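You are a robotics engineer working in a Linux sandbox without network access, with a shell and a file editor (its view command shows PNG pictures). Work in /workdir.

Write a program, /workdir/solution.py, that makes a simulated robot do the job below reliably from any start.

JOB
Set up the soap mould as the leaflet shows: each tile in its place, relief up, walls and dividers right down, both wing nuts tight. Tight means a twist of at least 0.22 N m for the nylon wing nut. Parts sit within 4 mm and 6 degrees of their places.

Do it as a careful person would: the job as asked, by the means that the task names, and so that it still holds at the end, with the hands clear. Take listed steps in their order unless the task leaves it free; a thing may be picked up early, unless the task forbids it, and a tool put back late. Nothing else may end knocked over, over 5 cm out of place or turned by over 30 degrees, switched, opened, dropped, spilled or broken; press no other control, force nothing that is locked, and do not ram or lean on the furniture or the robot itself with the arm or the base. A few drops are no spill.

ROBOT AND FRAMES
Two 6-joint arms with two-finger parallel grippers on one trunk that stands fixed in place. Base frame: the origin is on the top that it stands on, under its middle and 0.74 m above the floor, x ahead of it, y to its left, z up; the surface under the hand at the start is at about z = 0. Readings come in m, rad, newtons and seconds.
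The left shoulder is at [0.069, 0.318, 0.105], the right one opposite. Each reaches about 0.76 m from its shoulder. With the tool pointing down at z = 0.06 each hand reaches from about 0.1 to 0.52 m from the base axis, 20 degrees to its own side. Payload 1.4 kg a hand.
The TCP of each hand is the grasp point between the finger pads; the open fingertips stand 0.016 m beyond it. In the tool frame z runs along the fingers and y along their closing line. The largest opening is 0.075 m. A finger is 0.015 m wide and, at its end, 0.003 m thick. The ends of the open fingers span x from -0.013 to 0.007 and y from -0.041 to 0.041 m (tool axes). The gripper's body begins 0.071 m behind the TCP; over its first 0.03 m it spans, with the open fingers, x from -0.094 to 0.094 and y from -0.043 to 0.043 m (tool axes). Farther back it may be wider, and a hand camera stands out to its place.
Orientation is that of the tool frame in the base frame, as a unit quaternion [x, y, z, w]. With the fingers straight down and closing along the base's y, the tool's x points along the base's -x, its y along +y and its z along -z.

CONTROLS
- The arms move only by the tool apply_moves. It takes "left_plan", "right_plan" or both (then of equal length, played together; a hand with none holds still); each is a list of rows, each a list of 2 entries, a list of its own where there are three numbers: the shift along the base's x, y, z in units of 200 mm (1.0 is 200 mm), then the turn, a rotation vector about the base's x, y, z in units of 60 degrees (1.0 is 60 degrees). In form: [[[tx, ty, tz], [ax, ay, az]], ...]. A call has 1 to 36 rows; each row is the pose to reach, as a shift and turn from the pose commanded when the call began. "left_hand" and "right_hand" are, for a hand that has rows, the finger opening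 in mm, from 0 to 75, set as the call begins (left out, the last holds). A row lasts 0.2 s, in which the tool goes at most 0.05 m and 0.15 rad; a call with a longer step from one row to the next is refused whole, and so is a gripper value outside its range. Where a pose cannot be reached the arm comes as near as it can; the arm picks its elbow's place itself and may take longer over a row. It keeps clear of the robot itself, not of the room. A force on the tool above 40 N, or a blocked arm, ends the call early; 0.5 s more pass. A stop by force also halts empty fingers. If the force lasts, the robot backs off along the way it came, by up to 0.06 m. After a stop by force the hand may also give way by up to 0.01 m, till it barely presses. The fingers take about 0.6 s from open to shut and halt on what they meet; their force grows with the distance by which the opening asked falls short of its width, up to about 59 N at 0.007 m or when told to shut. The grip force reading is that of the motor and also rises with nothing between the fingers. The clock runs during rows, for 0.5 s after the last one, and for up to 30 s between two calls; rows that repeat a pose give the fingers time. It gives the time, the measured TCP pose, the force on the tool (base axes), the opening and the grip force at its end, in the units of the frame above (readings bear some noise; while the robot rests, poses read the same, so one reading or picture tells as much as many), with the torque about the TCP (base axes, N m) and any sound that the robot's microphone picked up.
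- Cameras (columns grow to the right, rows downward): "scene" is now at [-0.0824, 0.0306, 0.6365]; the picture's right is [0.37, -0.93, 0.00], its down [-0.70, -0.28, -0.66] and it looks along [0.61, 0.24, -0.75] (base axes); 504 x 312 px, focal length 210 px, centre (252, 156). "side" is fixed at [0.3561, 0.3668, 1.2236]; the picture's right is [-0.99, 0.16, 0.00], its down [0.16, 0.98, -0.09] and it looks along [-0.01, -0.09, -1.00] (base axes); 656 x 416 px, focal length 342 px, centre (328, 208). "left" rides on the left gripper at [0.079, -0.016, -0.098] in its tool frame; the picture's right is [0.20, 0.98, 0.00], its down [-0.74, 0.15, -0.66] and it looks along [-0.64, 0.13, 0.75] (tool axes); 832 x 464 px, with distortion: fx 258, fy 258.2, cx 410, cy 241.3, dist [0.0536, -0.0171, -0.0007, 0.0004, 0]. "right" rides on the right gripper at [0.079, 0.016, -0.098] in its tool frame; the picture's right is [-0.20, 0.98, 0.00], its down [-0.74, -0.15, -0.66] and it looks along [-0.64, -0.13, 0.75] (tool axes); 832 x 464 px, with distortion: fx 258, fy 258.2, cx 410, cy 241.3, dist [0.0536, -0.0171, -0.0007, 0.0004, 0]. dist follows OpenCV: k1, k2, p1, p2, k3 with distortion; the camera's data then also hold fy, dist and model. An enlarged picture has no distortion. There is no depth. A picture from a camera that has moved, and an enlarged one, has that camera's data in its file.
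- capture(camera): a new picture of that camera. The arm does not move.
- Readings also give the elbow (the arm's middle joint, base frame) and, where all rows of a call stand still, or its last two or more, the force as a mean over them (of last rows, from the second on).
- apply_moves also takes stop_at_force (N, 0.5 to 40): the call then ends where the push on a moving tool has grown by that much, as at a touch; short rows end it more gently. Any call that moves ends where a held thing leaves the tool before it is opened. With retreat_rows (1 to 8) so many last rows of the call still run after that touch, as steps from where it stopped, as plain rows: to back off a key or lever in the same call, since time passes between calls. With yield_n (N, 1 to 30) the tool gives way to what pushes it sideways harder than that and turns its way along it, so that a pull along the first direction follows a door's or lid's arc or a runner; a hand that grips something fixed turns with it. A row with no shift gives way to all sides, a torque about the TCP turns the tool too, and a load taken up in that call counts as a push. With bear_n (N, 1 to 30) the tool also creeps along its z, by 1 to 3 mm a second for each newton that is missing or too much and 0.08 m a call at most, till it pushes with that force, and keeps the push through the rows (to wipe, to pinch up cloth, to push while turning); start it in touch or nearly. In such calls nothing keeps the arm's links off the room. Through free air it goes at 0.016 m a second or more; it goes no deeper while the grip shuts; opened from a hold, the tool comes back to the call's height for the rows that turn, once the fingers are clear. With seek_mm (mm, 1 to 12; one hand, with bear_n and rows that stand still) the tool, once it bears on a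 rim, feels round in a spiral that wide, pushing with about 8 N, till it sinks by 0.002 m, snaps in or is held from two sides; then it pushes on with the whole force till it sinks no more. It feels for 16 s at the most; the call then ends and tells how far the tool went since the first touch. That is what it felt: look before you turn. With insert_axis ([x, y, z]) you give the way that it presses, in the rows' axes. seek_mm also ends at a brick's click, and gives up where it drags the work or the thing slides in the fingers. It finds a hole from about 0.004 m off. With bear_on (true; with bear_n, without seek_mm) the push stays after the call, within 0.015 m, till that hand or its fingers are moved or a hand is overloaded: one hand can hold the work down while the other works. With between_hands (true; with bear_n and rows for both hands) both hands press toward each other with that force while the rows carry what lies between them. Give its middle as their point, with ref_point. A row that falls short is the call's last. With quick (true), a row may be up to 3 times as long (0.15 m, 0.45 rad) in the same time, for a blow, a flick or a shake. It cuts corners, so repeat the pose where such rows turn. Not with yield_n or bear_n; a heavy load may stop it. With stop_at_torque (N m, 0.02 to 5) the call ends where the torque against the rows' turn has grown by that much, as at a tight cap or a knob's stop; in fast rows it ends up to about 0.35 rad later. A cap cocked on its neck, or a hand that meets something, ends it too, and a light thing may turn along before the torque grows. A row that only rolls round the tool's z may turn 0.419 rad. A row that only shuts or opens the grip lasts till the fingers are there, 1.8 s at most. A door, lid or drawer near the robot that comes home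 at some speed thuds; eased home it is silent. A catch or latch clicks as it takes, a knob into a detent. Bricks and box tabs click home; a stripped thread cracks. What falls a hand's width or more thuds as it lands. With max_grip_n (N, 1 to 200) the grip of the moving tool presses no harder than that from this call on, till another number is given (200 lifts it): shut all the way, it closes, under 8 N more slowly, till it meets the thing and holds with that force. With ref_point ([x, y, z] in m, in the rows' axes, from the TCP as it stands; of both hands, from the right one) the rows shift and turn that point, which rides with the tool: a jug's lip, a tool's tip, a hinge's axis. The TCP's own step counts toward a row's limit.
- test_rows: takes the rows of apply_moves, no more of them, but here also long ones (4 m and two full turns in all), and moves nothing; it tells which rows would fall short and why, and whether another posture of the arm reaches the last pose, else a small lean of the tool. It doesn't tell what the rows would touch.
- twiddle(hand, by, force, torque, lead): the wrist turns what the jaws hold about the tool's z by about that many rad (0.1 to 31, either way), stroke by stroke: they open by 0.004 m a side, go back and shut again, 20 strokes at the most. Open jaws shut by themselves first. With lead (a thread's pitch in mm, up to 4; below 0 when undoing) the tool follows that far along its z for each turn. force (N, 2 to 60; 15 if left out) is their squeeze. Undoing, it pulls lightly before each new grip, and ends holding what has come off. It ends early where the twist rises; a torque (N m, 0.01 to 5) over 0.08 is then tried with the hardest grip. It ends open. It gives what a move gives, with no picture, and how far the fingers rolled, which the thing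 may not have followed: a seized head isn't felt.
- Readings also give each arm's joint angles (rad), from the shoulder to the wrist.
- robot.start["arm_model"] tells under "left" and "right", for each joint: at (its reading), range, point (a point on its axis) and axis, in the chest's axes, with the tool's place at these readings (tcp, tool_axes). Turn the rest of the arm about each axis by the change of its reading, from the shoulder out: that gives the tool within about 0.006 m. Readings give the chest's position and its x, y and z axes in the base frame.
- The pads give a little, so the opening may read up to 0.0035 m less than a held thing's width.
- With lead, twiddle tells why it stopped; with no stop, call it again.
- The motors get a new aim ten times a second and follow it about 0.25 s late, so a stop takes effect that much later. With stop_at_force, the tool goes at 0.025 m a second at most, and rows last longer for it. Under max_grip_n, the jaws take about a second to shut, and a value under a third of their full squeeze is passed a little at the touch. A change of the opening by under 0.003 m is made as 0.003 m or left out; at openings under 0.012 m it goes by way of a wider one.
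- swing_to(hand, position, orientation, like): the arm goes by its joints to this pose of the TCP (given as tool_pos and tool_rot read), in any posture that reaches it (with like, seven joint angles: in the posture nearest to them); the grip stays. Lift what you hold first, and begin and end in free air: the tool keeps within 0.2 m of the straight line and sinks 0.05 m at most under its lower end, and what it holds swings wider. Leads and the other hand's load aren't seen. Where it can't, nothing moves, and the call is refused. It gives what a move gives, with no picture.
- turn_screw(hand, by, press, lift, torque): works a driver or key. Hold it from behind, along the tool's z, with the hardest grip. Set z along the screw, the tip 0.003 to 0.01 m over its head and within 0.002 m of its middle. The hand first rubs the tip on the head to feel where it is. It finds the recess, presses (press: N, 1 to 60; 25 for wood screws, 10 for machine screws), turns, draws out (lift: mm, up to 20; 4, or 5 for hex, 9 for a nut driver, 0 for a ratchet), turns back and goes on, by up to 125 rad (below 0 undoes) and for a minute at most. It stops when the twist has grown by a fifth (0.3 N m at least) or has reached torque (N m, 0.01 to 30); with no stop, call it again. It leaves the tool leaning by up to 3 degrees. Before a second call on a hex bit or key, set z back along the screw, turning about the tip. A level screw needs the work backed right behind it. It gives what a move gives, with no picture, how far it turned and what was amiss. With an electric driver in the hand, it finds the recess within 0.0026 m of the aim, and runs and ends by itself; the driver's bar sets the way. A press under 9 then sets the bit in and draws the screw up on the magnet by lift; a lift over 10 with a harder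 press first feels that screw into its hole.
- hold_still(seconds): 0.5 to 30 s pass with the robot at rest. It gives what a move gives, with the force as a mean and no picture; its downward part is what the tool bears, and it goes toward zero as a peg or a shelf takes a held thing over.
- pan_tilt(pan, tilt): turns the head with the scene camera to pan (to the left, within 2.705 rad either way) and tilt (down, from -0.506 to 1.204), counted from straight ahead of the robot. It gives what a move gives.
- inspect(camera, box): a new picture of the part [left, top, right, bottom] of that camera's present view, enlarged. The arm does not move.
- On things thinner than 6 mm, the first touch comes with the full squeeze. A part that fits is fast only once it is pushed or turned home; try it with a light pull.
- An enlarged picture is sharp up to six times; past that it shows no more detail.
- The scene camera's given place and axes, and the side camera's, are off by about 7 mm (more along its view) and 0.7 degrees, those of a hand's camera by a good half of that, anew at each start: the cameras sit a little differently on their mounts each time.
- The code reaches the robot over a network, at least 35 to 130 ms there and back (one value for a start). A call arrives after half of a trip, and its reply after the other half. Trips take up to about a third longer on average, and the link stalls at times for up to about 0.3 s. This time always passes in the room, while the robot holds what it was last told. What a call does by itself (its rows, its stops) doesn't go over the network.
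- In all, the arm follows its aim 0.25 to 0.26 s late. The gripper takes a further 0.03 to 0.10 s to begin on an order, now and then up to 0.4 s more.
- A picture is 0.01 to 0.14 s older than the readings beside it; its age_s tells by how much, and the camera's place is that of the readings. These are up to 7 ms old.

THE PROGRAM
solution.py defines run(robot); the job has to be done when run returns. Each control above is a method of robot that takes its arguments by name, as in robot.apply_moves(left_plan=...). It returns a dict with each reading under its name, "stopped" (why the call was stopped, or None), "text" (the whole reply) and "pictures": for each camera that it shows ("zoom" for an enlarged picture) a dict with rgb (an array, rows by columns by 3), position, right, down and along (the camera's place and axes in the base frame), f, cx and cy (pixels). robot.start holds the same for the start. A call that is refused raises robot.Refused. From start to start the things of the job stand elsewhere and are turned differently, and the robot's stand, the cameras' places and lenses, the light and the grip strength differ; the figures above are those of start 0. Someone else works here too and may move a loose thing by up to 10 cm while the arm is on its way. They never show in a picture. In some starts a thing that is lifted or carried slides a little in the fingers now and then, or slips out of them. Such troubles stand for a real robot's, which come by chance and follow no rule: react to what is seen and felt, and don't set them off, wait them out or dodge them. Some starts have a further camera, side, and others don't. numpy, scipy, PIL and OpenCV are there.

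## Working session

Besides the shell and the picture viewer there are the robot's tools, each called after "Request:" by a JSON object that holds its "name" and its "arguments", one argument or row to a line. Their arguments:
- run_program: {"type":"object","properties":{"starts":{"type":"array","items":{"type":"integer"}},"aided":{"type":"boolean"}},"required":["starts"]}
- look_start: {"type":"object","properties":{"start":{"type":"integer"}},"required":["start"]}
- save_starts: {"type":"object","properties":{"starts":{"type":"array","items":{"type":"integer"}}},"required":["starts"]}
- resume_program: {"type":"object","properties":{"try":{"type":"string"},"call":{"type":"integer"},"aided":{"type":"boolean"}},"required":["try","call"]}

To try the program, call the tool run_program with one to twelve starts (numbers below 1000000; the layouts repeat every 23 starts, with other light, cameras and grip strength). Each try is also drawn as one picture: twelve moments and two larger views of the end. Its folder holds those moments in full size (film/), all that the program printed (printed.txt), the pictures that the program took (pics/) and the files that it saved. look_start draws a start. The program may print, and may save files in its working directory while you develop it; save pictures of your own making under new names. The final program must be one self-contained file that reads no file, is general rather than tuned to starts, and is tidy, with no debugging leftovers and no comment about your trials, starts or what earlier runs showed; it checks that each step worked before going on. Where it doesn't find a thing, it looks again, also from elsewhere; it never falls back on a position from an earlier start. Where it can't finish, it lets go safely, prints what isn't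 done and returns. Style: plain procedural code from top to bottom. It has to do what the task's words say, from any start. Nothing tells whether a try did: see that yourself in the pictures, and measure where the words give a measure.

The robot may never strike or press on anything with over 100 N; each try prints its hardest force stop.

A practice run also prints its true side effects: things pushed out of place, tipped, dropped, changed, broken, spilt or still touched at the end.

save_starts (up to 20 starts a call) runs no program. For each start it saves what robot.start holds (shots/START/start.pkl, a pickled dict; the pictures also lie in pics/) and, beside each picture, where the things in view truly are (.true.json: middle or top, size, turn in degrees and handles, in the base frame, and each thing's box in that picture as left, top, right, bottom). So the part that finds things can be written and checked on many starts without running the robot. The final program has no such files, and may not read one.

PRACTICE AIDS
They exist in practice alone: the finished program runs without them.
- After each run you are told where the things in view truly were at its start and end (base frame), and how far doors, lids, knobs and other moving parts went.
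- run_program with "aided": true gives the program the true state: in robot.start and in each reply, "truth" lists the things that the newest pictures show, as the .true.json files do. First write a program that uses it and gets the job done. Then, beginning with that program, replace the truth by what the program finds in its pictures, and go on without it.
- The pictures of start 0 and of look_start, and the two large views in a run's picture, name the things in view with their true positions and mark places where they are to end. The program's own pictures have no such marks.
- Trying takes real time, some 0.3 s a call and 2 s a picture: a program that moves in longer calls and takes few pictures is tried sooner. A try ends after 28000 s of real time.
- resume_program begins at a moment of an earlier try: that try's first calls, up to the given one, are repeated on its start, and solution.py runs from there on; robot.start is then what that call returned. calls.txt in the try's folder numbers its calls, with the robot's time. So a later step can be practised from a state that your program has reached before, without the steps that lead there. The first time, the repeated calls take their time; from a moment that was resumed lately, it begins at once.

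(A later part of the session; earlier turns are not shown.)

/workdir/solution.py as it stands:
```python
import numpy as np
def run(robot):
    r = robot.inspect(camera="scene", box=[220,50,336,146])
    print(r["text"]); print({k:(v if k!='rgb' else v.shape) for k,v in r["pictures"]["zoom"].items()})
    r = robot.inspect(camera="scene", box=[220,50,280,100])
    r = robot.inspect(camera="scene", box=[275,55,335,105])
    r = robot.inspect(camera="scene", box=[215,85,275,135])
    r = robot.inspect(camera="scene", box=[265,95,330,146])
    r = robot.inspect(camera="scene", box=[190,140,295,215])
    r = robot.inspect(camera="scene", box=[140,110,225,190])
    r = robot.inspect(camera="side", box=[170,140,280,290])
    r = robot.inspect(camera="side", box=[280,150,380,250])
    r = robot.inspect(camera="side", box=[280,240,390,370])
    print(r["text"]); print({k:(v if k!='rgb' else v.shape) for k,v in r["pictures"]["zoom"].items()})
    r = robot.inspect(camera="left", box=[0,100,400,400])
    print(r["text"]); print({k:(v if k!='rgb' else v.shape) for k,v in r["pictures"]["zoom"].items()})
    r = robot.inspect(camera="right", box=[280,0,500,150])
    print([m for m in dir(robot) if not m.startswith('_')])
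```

View /workdir/dev/a.png

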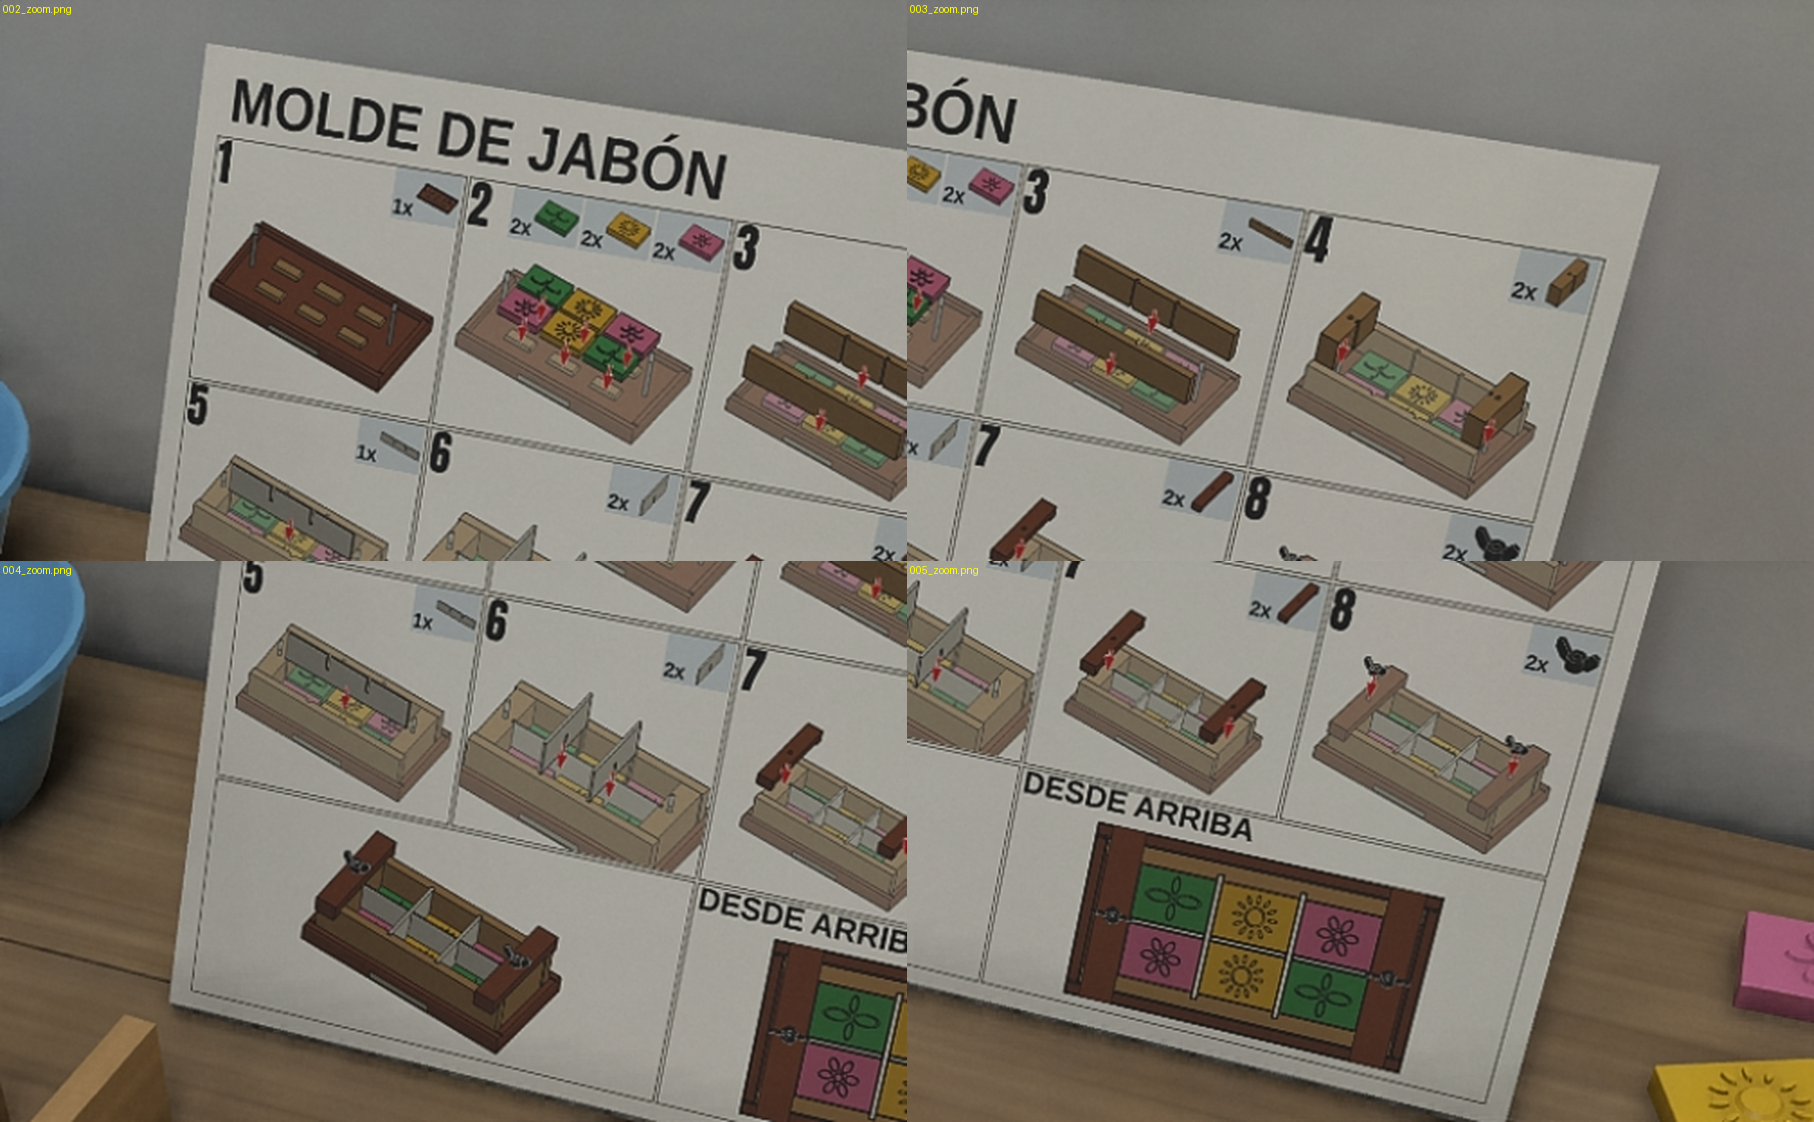

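View /workdir/dev/b.png

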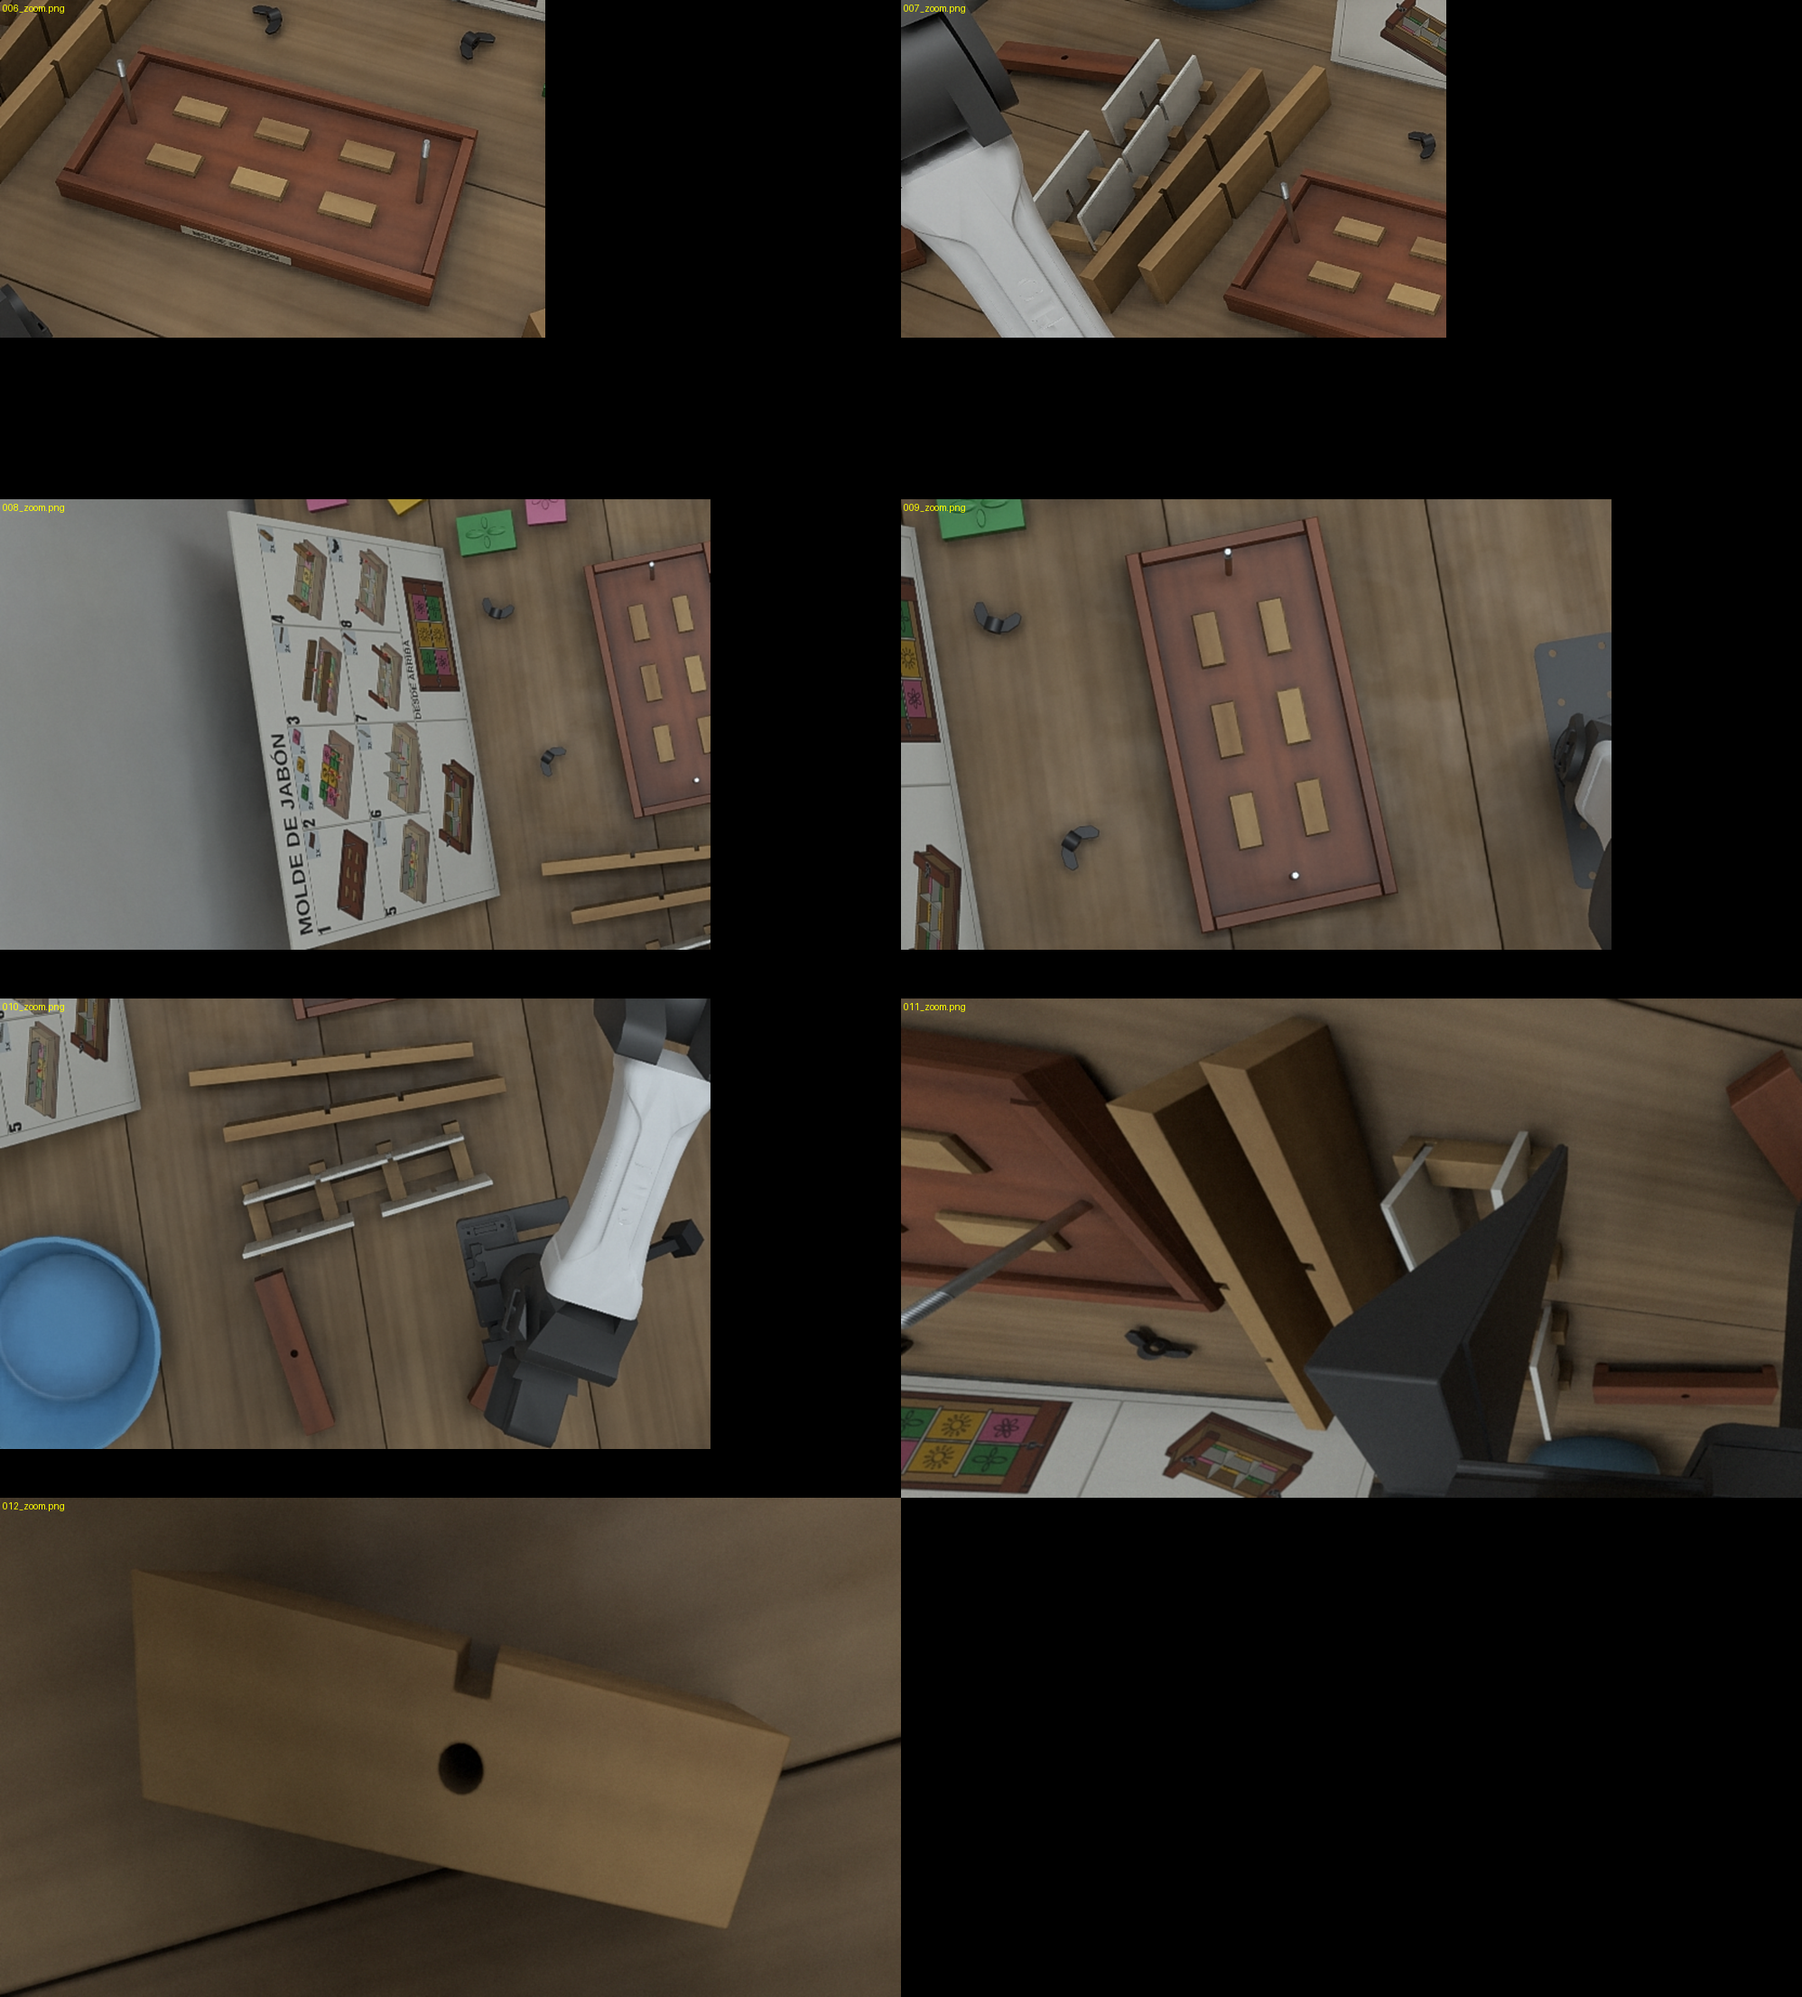

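View /workdir/runs/003_start0/film.png

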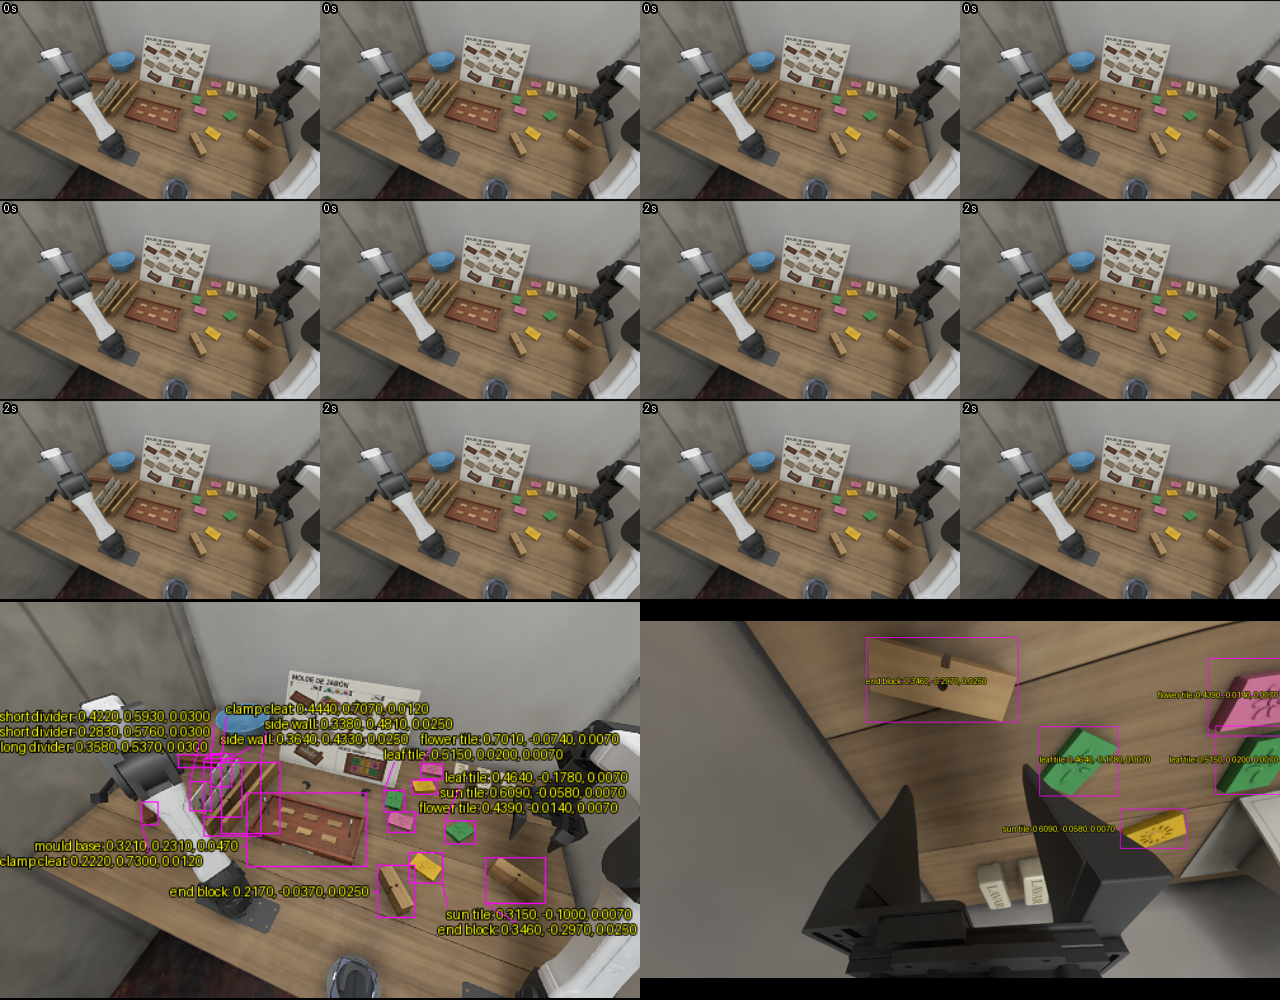

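```bash
cd /workdir && cat > dev/kin0.py <<'EOF'
import pickle, numpy as np
from scipy.spatial.transform import Rotation as Rot
np.set_printoptions(precision=5,suppress=True)
for st in [0,1,5]:
  s=pickle.load(open(f'shots/{st}/start.pkl','rb'))
  for arm in ['left','right']:
    m=s['arm_model'][arm]
    at=np.array(m['at']);P=np.array(m['point'])+s['chest position'];A=np.array(m['axis'])
    # bring to reference q
    ref=np.array([0,0,0,np.pi/2,np.pi/2,np.pi/2,0])
    T=np.eye(4); out=[]
    for j in range(7):
        if j==2: continue
        a=A[j]/np.linalg.norm(A[j])
        out.append((T[:3,:3]@P[j]+T[:3,3],T[:3,:3]@a))
        E=np.eye(4);E[:3,:3]=Rot.from_rotvec(a*(ref[j]-at[j])).as_matrix();E[:3,3]=P[j]-E[:3,:3]@P[j]
        T=T@E
    print(st,arm)
    if st==0:
        for o in out: print('  ',*o)
    print('  tcp',T[:3,:3]@(np.array(m['tcp'])+s['chest position'])+T[:3,3], (T[:3,:3]@np.array(m['tool_axes']).T).T.ravel())
    c=s['pictures'][arm]; R=Rot.from_quat(s[arm+'_tool_rot']).as_matrix()
    print('  cam',R.T@(c['position']-s[arm+'_tool_pos']), R.T@c['right'],R.T@c['down'],R.T@c['along'])
EOF
python3 dev/kin0.py
```

```text
0 left
   [0.06   0.2999 0.0639] [ 0.  0. -1.]
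   [0.08004 0.29986 0.1048 ] [0.00002 1.      0.     ]
   [0.07997 0.29987 0.36879] [ 0.00002  1.      -0.     ]
   [0.32497 0.2998  0.42882] [ 0.00002  1.      -0.     ]
   [0.36447 0.29985 0.35481] [ 1.      -0.00007 -0.00001]
   [0.32504 0.29987 0.31952] [ 0.00003 -0.00004  1.     ]
  tcp [0.281   0.29984 0.18849] [-0.99996  0.00012  0.00001  0.00004  0.99999  0.00008 -0.00003  0.00004
 -0.99998]
  cam [ 0.07863 -0.01729 -0.09801] [ 0.20301  0.97922 -0.00137] [-0.73929  0.15232 -0.65582] [-0.64196  0.13423  0.75487]
0 right
   [ 0.06   -0.3001  0.0639] [0. 0. 1.]
   [ 0.08    -0.30007  0.1048 ] [0.00003 1.      0.     ]
   [ 0.08001 -0.30009  0.36879] [0.00003 1.      0.     ]
   [ 0.325   -0.30009  0.42879] [0.00003 1.      0.     ]
   [ 0.36448 -0.30011  0.35481] [-1.       0.00002  0.00004]
   [ 0.32498 -0.30014  0.31952] [-0.00005  0.00009 -1.     ]
  tcp [ 0.28099 -0.30008  0.18851] [-1.00001  0.00004  0.00008  0.00007  0.99996  0.00009 -0.00005  0.00009
 -0.99996]
  cam [ 0.07884  0.01514 -0.09758] [-0.20205  0.97943 -0.00184] [-0.73763 -0.15347 -0.65744] [-0.6443  -0.13142  0.75343]
1 left
  tcp [0.28103 0.29968 0.18878] [-1.00002  0.00002 -0.00015 -0.00003  1.00003  0.00008  0.00013  0.00004
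 -1.00004]
  cam [ 0.07973 -0.01527 -0.09755] [ 0.20176  0.97942 -0.00045] [-0.73723  0.15163 -0.65842] [-0.64485  0.13314  0.75265]
1 right
  tcp [ 0.28096 -0.30035  0.18886] [-1.       0.00009  0.00001  0.00007  1.00004 -0.00003 -0.00004 -0.00002
 -1.00001]
  cam [ 0.07936  0.01782 -0.09717] [-0.20226  0.97932  0.00104] [-0.73704 -0.15156 -0.65859] [-0.64491 -0.13403  0.75243]
5 left
  tcp [0.28078 0.3     0.18865] [-1.00003  0.00011  0.00009  0.00013  1.00002 -0.00004 -0.0001  -0.00001
 -1.00002]
  cam [ 0.07729 -0.01667 -0.09768] [ 0.20238  0.97925 -0.00107] [-0.73766  0.15166 -0.65795] [-0.64417  0.1339   0.75303]
5 right
  tcp [ 0.28076 -0.30002  0.18868] [-0.99999 -0.       0.00016  0.00001  1.00004  0.00003 -0.00019  0.00003
 -1.00002]
  cam [ 0.07762  0.01519 -0.09755] [-0.2025   0.97924 -0.00213] [-0.73642 -0.15375 -0.65878] [-0.64553 -0.13179  0.75233]
```

```bash
cd /workdir && cat > dev/kin.py <<'EOF'
import numpy as np
from scipy.spatial.transform import Rotation

# ---------------------------------------------------------------- poses
def rot(v):
    return Rotation.from_rotvec(np.asarray(v, float)).as_matrix()

def rotvec(R):
    return Rotation.from_matrix(R).as_rotvec()

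def rx(a): return rot([a, 0, 0])
def ry(a): return rot([0, a, 0])
def rz(a): return rot([0, 0, a])

def pose(R=None, p=(0, 0, 0)):
    T = np.eye(4)
    if R is not None:
        T[:3, :3] = R
    T[:3, 3] = p
    return T

def inv(T):
    return pose(T[:3, :3].T, -T[:3, :3].T @ T[:3, 3])

def apply(T, pts):
    return np.asarray(pts, float) @ T[:3, :3].T + T[:3, 3]

DOWN = np.diag([-1.0, 1.0, -1.0])
SIDE = {"left": 1.0, "right": -1.0}
Q_LOW = np.array([-2.583, -1.536, 0.035, -1.536, 0.035, -2.059])
Q_HIGH = np.array([3.019, 2.059, 3.054, 1.536, 3.107, 2.059])
UPPER, FORE, FORE_BEND, WRIST = 0.264, np.hypot(0.245, 0.06), np.arctan2(0.06, 0.245), 0.074
TCP_FROM_WRIST = np.array([0.044, 0.0, 0.1662])

def forward(arm, q):
    s = -SIDE[arm]
    a1, a2, a3 = q[1], q[1] + q[2] - FORE_BEND, q[1] + q[2] + q[3]
    r = 0.02 + UPPER * np.sin(a1) + FORE * np.sin(a2) + WRIST * np.sin(a3)
    z = 0.1048 + UPPER * np.cos(a1) + FORE * np.cos(a2) + WRIST * np.cos(a3)
    R = rz(s * q[0]) @ ry(a3 - np.pi) @ rx(-s * (q[4] - np.pi / 2)) @ rz(-s * q[5]) @ DOWN
    W = np.array([0.06, 0.3 * SIDE[arm], 0]) + rz(s * q[0]) @ [r, 0, z]
    return pose(R, W + R @ TCP_FROM_WRIST)

def joints_for(arm, T):
    """Elbow-up joint angles for a tool pose, and the least margin to a limit (rad)."""
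    s = -SIDE[arm]
    W = T[:3, 3] - T[:3, :3] @ TCP_FROM_WRIST - [0.06, 0.3 * SIDE[arm], 0]
    yaw = np.arctan2(W[1], W[0])
    M = rz(-yaw) @ T[:3, :3] @ DOWN
    pitch, roll_x, roll_z = np.arctan2(M[0, 2], M[2, 2]), -np.arcsin(np.clip(M[1, 2], -1, 1)), np.arctan2(M[1, 0], M[1, 1])
    a3 = pitch + np.pi
    r = np.hypot(W[0], W[1]) - 0.02 - WRIST * np.sin(a3)
    z = W[2] - 0.1048 - WRIST * np.cos(a3)
    c = (r * r + z * z - UPPER ** 2 - FORE ** 2) / (2 * UPPER * FORE)
    bend = np.arccos(np.clip(c, -1, 1))
    a1 = np.arctan2(r, z) - np.arctan2(FORE * np.sin(bend), UPPER + FORE * np.cos(bend))
    q = np.array([s * yaw, a1, bend + FORE_BEND, a3 - a1 - bend - FORE_BEND, np.pi / 2 - s * roll_x, -s * roll_z])
    margin = min((q - Q_LOW).min(), (Q_HIGH - q).min(), bend - 0.15 if c < 1 else -0.15 - (c - 1))
    return q, margin
EOF
cat > dev/t.py <<'EOF'
import pickle,sys; sys.path.insert(0,'dev')
from kin import *
np.set_printoptions(precision=4,suppress=True)
for st in [0,1,16]:
  s=pickle.load(open(f'shots/{st}/start.pkl','rb'))
  for arm in ['left','right']:
    q=np.delete(s[arm+'_joint angles'],2)
    T=forward(arm,q); Tm=pose(Rotation.from_quat(s[arm+'_tool_rot']).as_matrix(),s[arm+'_tool_pos'])
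    print(T[:3,3]-Tm[:3,3],rotvec(T[:3,:3]@Tm[:3,:3].T),joints_for(arm,Tm)[0]-q)
rng=np.random.default_rng(0)
for arm in SIDE:
  for k in range(3):
    q=np.array([0,.5,1.3,1,1.57,0])+rng.normal(size=6)*.4
    print(joints_for(arm,forward(arm,q))[0]-q)
# reach with tilt
for z in [0.02,0.06,0.12,0.18,0.25]:
  for tilt in [-30,0,10,20,30,45,60]:
    ok=[r for r in np.arange(0.05,0.9,0.005) if joints_for('right',pose(ry(-np.radians(tilt))@DOWN,[0.06+r,-0.3,z]))[1]>0.02]
    print(z,tilt,(round(min(ok),3),round(max(ok),3)) if ok else None,end=' | ')
  print()
EOF
python3 dev/t.py
```

```text
[0.0004 0.0003 0.0005] [ 0.0015 -0.0006 -0.001 ] [-0.0008 -0.      0.0021 -0.0005 -0.0002  0.0002]
[0.     0.0001 0.0001] [ 0.0006 -0.0015  0.0018] [-0.0004  0.0014 -0.0015  0.0016  0.0005  0.0015]
[ 0.0003 -0.0002 -0.0006] [ 0.0014 -0.0005 -0.0029] [-0.0015 -0.0006 -0.0014  0.0025 -0.0014  0.0015]
[0.0004 0.0003 0.0002] [-0.0016 -0.0035  0.0009] [-0.0015  0.0019 -0.0014  0.003  -0.0016 -0.0007]
[ 0.0003 -0.0004  0.0001] [-0.0006 -0.0005 -0.0009] [-0.001  -0.0007  0.0016 -0.0004  0.0006 -0.    ]
[-0.0001 -0.0003 -0.0001] [-0.0009  0.0005  0.0001] [ 0.0003  0.0001 -0.0007  0.0001 -0.0009  0.0005]
[ 0.  0. -0.  0.  0.  0.]
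[ 0.  0. -0.  0.  0.  0.]
[ 0.  0.  0. -0.  0.  0.]
[-0. -0.  0.  0.  0. -0.]
[ 0. -0.  0.  0.  0.  0.]
[-0.  0. -0. -0.  0. -0.]
0.02 -30 (np.float64(0.05), np.float64(0.285)) | 0.02 0 (np.float64(0.05), np.float64(0.46)) | 0.02 10 (np.float64(0.05), np.float64(0.505)) | 0.02 20 (np.float64(0.05), np.float64(0.55)) | 0.02 30 (np.float64(0.055), np.float64(0.595)) | 0.02 45 (np.float64(0.13), np.float64(0.655)) | 0.02 60 (np.float64(0.26), np.float64(0.715)) | 
0.06 -30 (np.float64(0.05), np.float64(0.235)) | 0.06 0 (np.float64(0.05), np.float64(0.44)) | 0.06 10 (np.float64(0.05), np.float64(0.49)) | 0.06 20 (np.float64(0.05), np.float64(0.535)) | 0.06 30 (np.float64(0.05), np.float64(0.58)) | 0.06 45 (np.float64(0.105), np.float64(0.645)) | 0.06 60 (np.float64(0.175), np.float64(0.705)) | 
0.12 -30 None | 0.12 0 (np.float64(0.065), np.float64(0.385)) | 0.12 10 (np.float64(0.055), np.float64(0.455)) | 0.12 20 (np.float64(0.05), np.float64(0.505)) | 0.12 30 (np.float64(0.05), np.float64(0.55)) | 0.12 45 (np.float64(0.09), np.float64(0.625)) | 0.12 60 (np.float64(0.14), np.float64(0.69)) | 
0.18 -30 None | 0.18 0 None | 0.18 10 (np.float64(0.13), np.float64(0.38)) | 0.18 20 (np.float64(0.095), np.float64(0.46)) | 0.18 30 (np.float64(0.075), np.float64(0.515)) | 0.18 45 (np.float64(0.09), np.float64(0.59)) | 0.18 60 (np.float64(0.125), np.float64(0.66)) | 
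0.25 -30 None | 0.25 0 None | 0.25 10 None | 0.25 20 (np.float64(0.22), np.float64(0.335)) | 0.25 30 (np.float64(0.135), np.float64(0.45)) | 0.25 45 (np.float64(0.09), np.float64(0.535)) | 0.25 60 (np.float64(0.125), np.float64(0.62)) | 
```

```bash
cd /workdir && cat > dev/exp1.py <<'EOF'
import time, os, pickle, sys
np.set_printoptions(precision=4,suppress=True,linewidth=200)
S={}
LOG=[]
def note(r):
    for k,v in r.items():
        if k not in('pictures',): S[k]=v
    return r
def tool(arm):
    return pose(Rotation.from_quat(S[arm+'_tool_rot']).as_matrix(),S[arm+'_tool_pos'])
def rows_to(arm,target,hold=1,n=None):
    T=tool(arm); d=target[:3,3]-T[:3,3]; w=rotvec(target[:3,:3]@T[:3,:3].T)
    n=n or int(max(np.linalg.norm(d)/0.035,np.linalg.norm(w)/0.12))+1
    fr=list(np.arange(1,n+1)/n)+[1]*hold
    return [[(d*f/0.2).tolist(),(w*f/np.radians(60)).tolist()] for f in fr]
def move(robot,arm,target,hold=1,n=None,**kw):
    t=time.time()
    r=note(robot.apply_moves(**{arm+'_plan':rows_to(arm,target,hold,n)},**kw))
    T=tool(arm)
    print('move',arm,'err mm',(T[:3,3]-target[:3,3])*1e3,'deg',np.degrees(rotvec(T[:3,:3]@target[:3,:3].T)),'F',S[arm+'_force'],r['stopped'],list(r.get('pictures',{})),'t',S['time'],'real',round(time.time()-t,2))
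    return r
def run(robot):
    print(os.getcwd(), os.path.exists('/workdir/dev'), os.cpu_count())
    note(robot.start)
    arm='right'
    r=move(robot,arm,pose(ry(-0.4)@DOWN,[0.38,-0.3,0.2]))
    print(r['text']); print(r.keys())
    T=pose(rz(0.9)@ry(-0.35)@DOWN,[0.28,-0.02,0.15])
    move(robot,arm,T)
    move(robot,arm,T)
    move(robot,arm,T)
    move(robot,arm,T)
    t=time.time(); r=robot.capture(camera=arm); print(time.time()-t, r['text'], r.keys())
    for ax in range(3):
        for k in [1,2,3,4,3,2,1,0,-1]:
            rows=[[[0,0,0],[0,0,0]]]
            if k==1 and True: pass
            prev=locals().get('pk',0) if k!=1 or locals().get('pk',0)==2 else 0
            rows[0][0][ax]=(k-prev)*0.001/0.2
            pk=k
            p0=tool(arm)
            r=note(robot.apply_moves(right_plan=rows*2))
            p1=tool(arm)
            print(ax,k-prev,(p1[:3,3]-p0[:3,3])*1e3,np.degrees(rotvec(p1[:3,:3]@p0[:3,:3].T)),S[arm+'_force'])
EOF
cat dev/kin.py dev/exp1.py > solution.py
```

```text
(no output)
```

Request:
{"name": "run_program", "arguments": {
  "starts": [1]
}}

```text
start 1: the program ran to its end; ended at 33 s after 33 calls; force stops 0; side effects: none; picture: runs/004_start1/film.png
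truly, at the start (base frame, m): mould base middle [0.266, -0.021, 0.047], turned 166.0 degrees; flower tile middle [0.415, -0.18, 0.007], turned 0.0 degrees; sun tile middle [0.522, -0.286, 0.007], turned 20.0 degrees; leaf tile middle [0.416, -0.323, 0.007], turned 109.0 degrees; leaf tile middle [0.497, -0.169, 0.007], turned 0.0 degrees; sun tile middle [0.259, -0.216, 0.007], turned -121.0 degrees; flower tile middle [0.62, -0.212, 0.007], turned 4.0 degrees; long divider middle [0.281, 0.316, 0.03], turned 4.0 degrees; side wall middle [0.344, 0.208, 0.025], turned -177.0 degrees; end block middle [0.24, -0.327, 0.025], turned -163.0 degrees; short divider middle [0.208, 0.359, 0.03], turned 4.0 degrees; clamp cleat middle [0.215, 0.453, 0.012], turned -114.0 degrees; side wall middle [0.344, 0.261, 0.025], turned -1.0 degrees; end block middle [0.314, -0.414, 0.025], turned -10.0 degrees; short divider middle [0.348, 0.369, 0.03], turned 4.0 degrees; clamp cleat middle [0.469, 0.544, 0.012], turned -34.0 degrees
truly, at the end (base frame, m): mould base middle [0.266, -0.021, 0.047], turned 166.0 degrees; flower tile middle [0.415, -0.18, 0.007], turned 0.0 degrees; sun tile middle [0.522, -0.286, 0.007], turned 20.0 degrees; leaf tile middle [0.416, -0.323, 0.007], turned 109.0 degrees; leaf tile middle [0.497, -0.169, 0.007], turned 0.0 degrees; sun tile middle [0.259, -0.216, 0.007], turned -121.0 degrees; flower tile middle [0.62, -0.212, 0.007], turned 4.0 degrees; long divider middle [0.281, 0.316, 0.03], turned 4.0 degrees; side wall middle [0.344, 0.208, 0.025], turned -177.0 degrees; end block middle [0.24, -0.327, 0.025], turned -163.0 degrees; short divider middle [0.208, 0.359, 0.03], turned 4.0 degrees; clamp cleat middle [0.215, 0.453, 0.012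], turned -114.0 degrees; side wall middle [0.344, 0.261, 0.025], turned -1.0 degrees; end block middle [0.314, -0.414, 0.025], turned -10.0 degrees; short divider middle [0.348, 0.369, 0.03], turned 4.0 degrees; clamp cleat middle [0.469, 0.544, 0.012], turned -34.0 degrees
'left_tool_rot', 'left_force', 'left_wrist_torque', 'left_opening', 'left_finger_force', 'left_joint angles', 'left_elbow', 'right_tool_pos', 'right_tool_rot', 'right_force', 'right_wrist_torque', 'right_opening', 'right_finger_force', 'right_joint angles', 'right_elbow', "right joints allow a turn about the tool's z of", 'chest position', 'chest axes', 'head pan, tilt', 'pictures'])
move right err mm [-2.5 -7.  -1.3] deg [-0.1691 -0.2063 -0.4615] F [-1.3, -1.8, -0.4] None [] t 4.1 real 0.79
move right err mm [2.6 1.7 0.5] deg [ 0.3971 -0.4782 -0.0212] F [-1.5, -2.3, -0.5] None [] t 5.1 real 0.29
move right err mm [0.8 0.5 0.5] deg [ 0.1304 -0.2312  0.0885] F [0.7, -1.5, -1.3] None [] t 6.0 real 0.41
move right err mm [0.  0.8 0.5] deg [ 0.1031 -0.2665  0.3408] F [-0.2, -0.1, -0.1] None [] t 7.0 real 0.28
0.6826763153076172 taken dict_keys(['stopped', 'text', 'taken', 'pictures'])
0 1 [ 0.9 -0.1 -0.1] [ 0.1109  0.0763 -0.1325] [-1.8, -2.5, -1.7]
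0 1 [-0.7  0.2  0.5] [-0.1507  0.0522 -0.0094] [0.0, -0.5, -2.1]
0 1 [0.7 0.5 0.2] [ 0.0492 -0.1014 -0.0087] [-1.2, -0.8, -1.6]
0 1 [ 0.4 -0.3  0. ] [0. 0. 0.] [-1.0, -2.5, -0.6]
0 -1 [-0.1  0.1  0. ] [0. 0. 0.] [-0.1, 0.6, -0.1]
0 -1 [-0.4  0.3  0. ] [0. 0. 0.] [-0.1, -0.4, -0.6]
0 -1 [-0.2  0.1  0.1] [-0.0095 -0.0269  0.1507] [0.2, 1.0, 0.4]
0 -1 [-0.1  0.1  0. ] [0. 0. 0.] [0.3, 0.2, 0.9]
0 -1 [-0.4  0.  -0.9] [-0.0494  0.1014  0.0087] [1.1, 0.6, 1.1]
1 1 [-0.5  0.4 -0.1] [-0.0494  0.1015  0.0087] [0.3, -0.3, -1.0]
1 1 [-0.2 -0.5  0. ] [0. 0. 0.] [-0.3, -1.7, -0.5]
1 1 [-0.1  0.2 -0.2] [-0.0494  0.1015  0.0087] [-1.1, -0.9, -1.4]
1 1 [0.1 1.  0.1] [0. 0. 0.] [-1.9, -1.7, -1.0]
1 -1 [0.  0.1 0. ] [ 0.0494 -0.1015 -0.0087] [-1.3, -1.7, -0.7]
1 -1 [ 0.  -0.1  0.1] [-0.0494  0.1015  0.0087] [-0.1, -1.5, -0.2]
1 -1 [ 0.4 -0.3  0. ] [0. 0. 0.] [-0.9, -0.3, -0.5]
1 -1 [ 0.2 -0.4  0.2] [ 0.0586 -0.0749 -0.1596] [0.5, -0.3, 0.3]
1 -1 [ 0.1 -0.2  0. ] [0.0522 0.1508 0.0267] [-0.7, 1.3, 1.6]
2 1 [-0.3 -0.3 -0.1] [-0.2524  0.003  -0.0269] [0.4, -0.1, -0.1]
2 1 [0. 0. 0.] [0.1016 0.0493 0.0178] [0.1, 0.9, 0.3]
2 1 [-0.7 -0.9 -0.2] [-0.3103  0.1223 -0.0674] [0.1, -1.6, -1.2]
2 1 [ 0.3 -0.5  0.7] [0.0523 0.1508 0.026 ] [-1.1, -0.7, -0.1]
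2 -1 [-0.4  0.3  0.2] [ 0.0404 -0.1276  0.1423] [-0.5, -0.6, -0.7]
2 -1 [-0.3  0.   0.2] [0. 0. 0.] [0.6, -0.2, -0.3]
2 -1 [-0.1  0.2  0. ] [0. 0. 0.] [0.0, 0.7, -0.3]
2 -1 [0.3 0.3 0. ] [ 0.1685 -0.0436 -0.0926] [1.5, 0.5, 0.8]
2 -1 [-0.1 -0.2 -2. ] [-0.2178  0.1452  0.1014] [1.4, 1.2, -0.2]
```

```bash
cd /workdir; ls runs/*start1/pics | head -30; ls runs/*start1/pics | wc -l
```

```text
000_left.json
000_left.png
000_right.json
000_right.png
000_scene.json
000_scene.png
000_side.json
000_side.png
007_right.json
007_right.png
10
```

```bash
cd /workdir; head -32 runs/004_start1/printed.txt | cut -c1-300
```

```text
/workdir/runs/004_start1 True 2
move right err mm [0.4 2.4 0. ] deg [ 0.2473  0.4333 -0.0668] F [2.8, 0.1, 2.2] None [] t 1.6 real 0.49
time: 1.6
left_tool_pos: [0.3956, 0.2954, 0.1129]
left_tool_rot: [-0.001, 1.0, -0.004, -0.011]
left_force: [0.8, 0.1, 0.5]
left_wrist_torque: [-0.01, 0.02, -0.01]
left_opening: 0.0751
left_finger_force: 0.1
left_joint angles: [0.009, 0.442, 0.0, 1.337, 1.384, 1.564, 0.01]
left_elbow: [0.193, 0.299, 0.3439]
right_tool_pos: [0.3804, -0.2976, 0.2]
right_tool_rot: [0.001, 0.981, 0.002, 0.195]
right_force: [2.8, 0.1, 2.2]
right_wrist_torque: [0.03, 0.03, -0.01]
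right_opening: 0.0751
right_finger_force: 0.0
right_joint angles: [0.005, 0.026, 0.0, 1.504, 1.218, 1.569, 0.009]
right_elbow: [0.0872, -0.3001, 0.369]
right joints allow a turn about the tool's z of: [2.094, -2.094]
chest position: [0.0, -0.0003, 0.1051]
chest axes: [[1.0, 0.0, 0.0], [0.0, 1.0, 0.0], [0.0, 0.0, 1.0]]
head pan, tilt: [0.037, 0.937]
dict_keys(['stopped', 'text', 'time', 'left_tool_pos', 'left_tool_rot', 'left_force', 'left_wrist_torque', 'left_opening', 'left_finger_force', 'left_joint angles', 'left_elbow', 'right_tool_pos', 'right_tool_rot', 'right_force', 'right_wrist_torque', 'right_opening', 'right_finger_force', 'right_jo
move right err mm [-2.5 -7.  -1.3] deg [-0.1691 -0.2063 -0.4615] F [-1.3, -1.8, -0.4] None [] t 4.1 real 0.79
move right err mm [2.6 1.7 0.5] deg [ 0.3971 -0.4782 -0.0212] F [-1.5, -2.3, -0.5] None [] t 5.1 real 0.29
move right err mm [0.8 0.5 0.5] deg [ 0.1304 -0.2312  0.0885] F [0.7, -1.5, -1.3] None [] t 6.0 real 0.41
move right err mm [0.  0.8 0.5] deg [ 0.1031 -0.2665  0.3408] F [-0.2, -0.1, -0.1] None [] t 7.0 real 0.28
0.6826763153076172 taken dict_keys(['stopped', 'text', 'taken', 'pictures'])
0 1 [ 0.9 -0.1 -0.1] [ 0.1109  0.0763 -0.1325] [-1.8, -2.5, -1.7]
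0 1 [-0.7  0.2  0.5] [-0.1507  0.0522 -0.0094] [0.0, -0.5, -2.1]
0 1 [0.7 0.5 0.2] [ 0.0492 -0.1014 -0.0087] [-1.2, -0.8, -1.6]
```

View /workdir/runs/004_start1/pics/007_right.png

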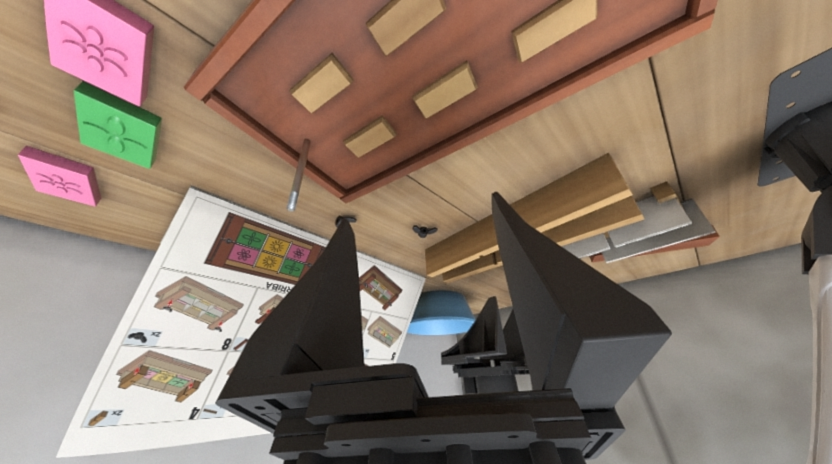

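```bash
cd /workdir && cat > dev/basic.py <<'EOF'
import time, os, pickle, sys
np.set_printoptions(precision=4,suppress=True,linewidth=200)
S={}
LOG=[]
def note(r):
    for k,v in r.items():
        if k not in('pictures',): S[k]=v
    return r
def tool(arm):
    return pose(Rotation.from_quat(S[arm+'_tool_rot']).as_matrix(),S[arm+'_tool_pos'])
def joints(arm): return np.delete(S[arm+'_joint angles'],2)
def rows_of(T,path):
    return [[((P[:3,3]-T[:3,3])/0.2).tolist(),(rotvec(P[:3,:3]@T[:3,:3].T)/np.radians(60)).tolist()] for P in path]
def line(T,target,n=None):
    d=target[:3,3]-T[:3,3]; w=rotvec(target[:3,:3]@T[:3,:3].T)
    n=n or int(max(np.linalg.norm(d)/0.035,np.linalg.norm(w)/0.12))+1
    return [pose(rot(w*f)@T[:3,:3],T[:3,3]+d*f) for f in np.arange(1,n+1)/n]
def move(robot,arm,target,hold=1,n=None,quiet=False,**kw):
    T=tool(arm)
    r=note(robot.apply_moves(**{arm+'_plan':rows_of(T,line(T,target,n)+[target]*hold)},**kw))
    T=tool(arm)
    if not quiet: print('move',arm,'err mm',(T[:3,3]-target[:3,3])*1e3,'deg',np.degrees(rotvec(T[:3,:3]@target[:3,:3].T)),'F',S[arm+'_force'],r['stopped'],'t',S['time'])
    return r
def travel(robot,arm,target,zmin=0.13,**kw):
    q1,m=joints_for(arm,target)
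    if m<0: print('unreachable',arm,target[:3,3],m); return None
    T=tool(arm); q0=joints_for(arm,T)[0]
    fine=[forward(arm,q0+(q1-q0)*f) for f in np.linspace(0,1,300)]
    zm=min(zmin,T[2,3],target[2,3])
    for P in fine: P[2,3]=max(P[2,3],zm)
    path=[];last=T
    for P in fine:
        if np.linalg.norm(P[:3,3]-last[:3,3])>0.035 or np.linalg.norm(rotvec(P[:3,:3]@last[:3,:3].T))>0.12: path.append(P);last=P
    path+=[target]*2
    while path:
        part,path=path[:36],path[36:]
        r=note(robot.apply_moves(**{arm+'_plan':rows_of(T,part)},**kw)); T=part[-1]
        if r['stopped']: print('STOP',r['stopped']); break
    return r
def shot(robot,cam,box=None,tag=''):
    if box is None: box=[0,0,504,312] if cam=='scene' else [0,0,656,416] if cam=='side' else [0,0,832,464]
    p=robot.inspect(camera=cam,box=[int(b) for b in box])['pictures']['zoom']
    LOG.append(dict(cam=cam,pic=p,S={k:v for k,v in S.items() if k!='text'},tag=tag))
    return p
def cam_of(p): return pose(np.array([p['right'],p['down'],p['along']]).T,p['position'])
def pix(p,X):
    c=apply(inv(cam_of(p)),X); return np.stack([p['cx']+p['f']*c[...,0]/c[...,2],p['cy']+p['f']*c[...,1]/c[...,2]],-1)
def zoom_at(robot,cam,ref,X,zoom,tag=''):
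    u,v=pix(ref,np.array(X)); h,w=ref['rgb'].shape[:2]; a,b=w/zoom/2,h/zoom/2
    u=np.clip(u,a,w-a); v=np.clip(v,b,h-b)
    return shot(robot,cam,[u-a,v-b,u+a,v+b],tag)
def save(): pickle.dump(LOG,open('log.pkl','wb'))
def truth(r,name): return [t for t in r['truth'] if t['name']==name]
EOF
cat > dev/exp2.py <<'EOF'
def run(robot):
    note(robot.start)
    b=truth(robot.start,'mould base')[0]; c=np.array(b['centre'])*[1,1,0]
    B=pose(rz(np.radians(b['yaw'])),c)
    park={a:pose(rz(SIDE[a]*0.9)@ry(-0.6)@DOWN,[0.25,SIDE[a]*0.53,0.25]) for a in SIDE}
    for a in SIDE:
        move(robot,a,pose(ry(-0.4)@DOWN,[0.38,0.3*SIDE[a],0.2]))
        travel(robot,a,park[a])
    sc=robot.capture(camera='scene')['pictures']['scene']
    sd=robot.capture(camera='side')['pictures']['side']
    shot(robot,'scene',tag='all')
    zoom_at(robot,'scene',sc,c,2.5,'base')
    for x in (-0.1,0,0.1):
        zoom_at(robot,'scene',sc,apply(B,[x,0,0.03]),6,'base')
        zoom_at(robot,'side',sd,apply(B,[x,0,0.03]),6,'base')
    rng=np.random.default_rng(1)
    for a in SIDE:
        k=0
        while k<16:
            yaw=np.arctan2(c[1]-0.3*SIDE[a],c[0]-0.06)+rng.uniform(-1.7,1.7)
            tilt=rng.uniform(-0.1,0.6)
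            R=rz(yaw)@ry(-tilt)@DOWN
            z=rng.uniform(0.125,0.2)
            look=R@np.array([-0.25,0,1]); p=c+rng.normal(size=3)*[0.04,0.04,0]-look*z/-look[2]-R@np.array([0.05,0,0]); p[2]=z
            T=pose(R,p)
            if joints_for(a,T)[1]<0.05 or p[0]<0.12 or p[0]>0.42: continue
            travel(robot,a,T); k+=1
            shot(robot,a,tag='base')
        travel(robot,a,park[a])
        for o in (75,47,30,14,4,0):
            note(robot.apply_moves(**{a+'_plan':[[[0,0,0],[0,0,0]]]*4,a+'_hand':o}))
            print(o,S[a+'_opening'],S[a+'_finger_force'])
            shot(robot,a,[210,150,690,420],tag='finger')
        note(robot.apply_moves(**{a+'_plan':[[[0,0,0],[0,0,0]]]*4,a+'_hand':75}))
    save()
EOF
cat dev/kin.py dev/basic.py dev/exp2.py > solution.py
```

```text
(no output)
```

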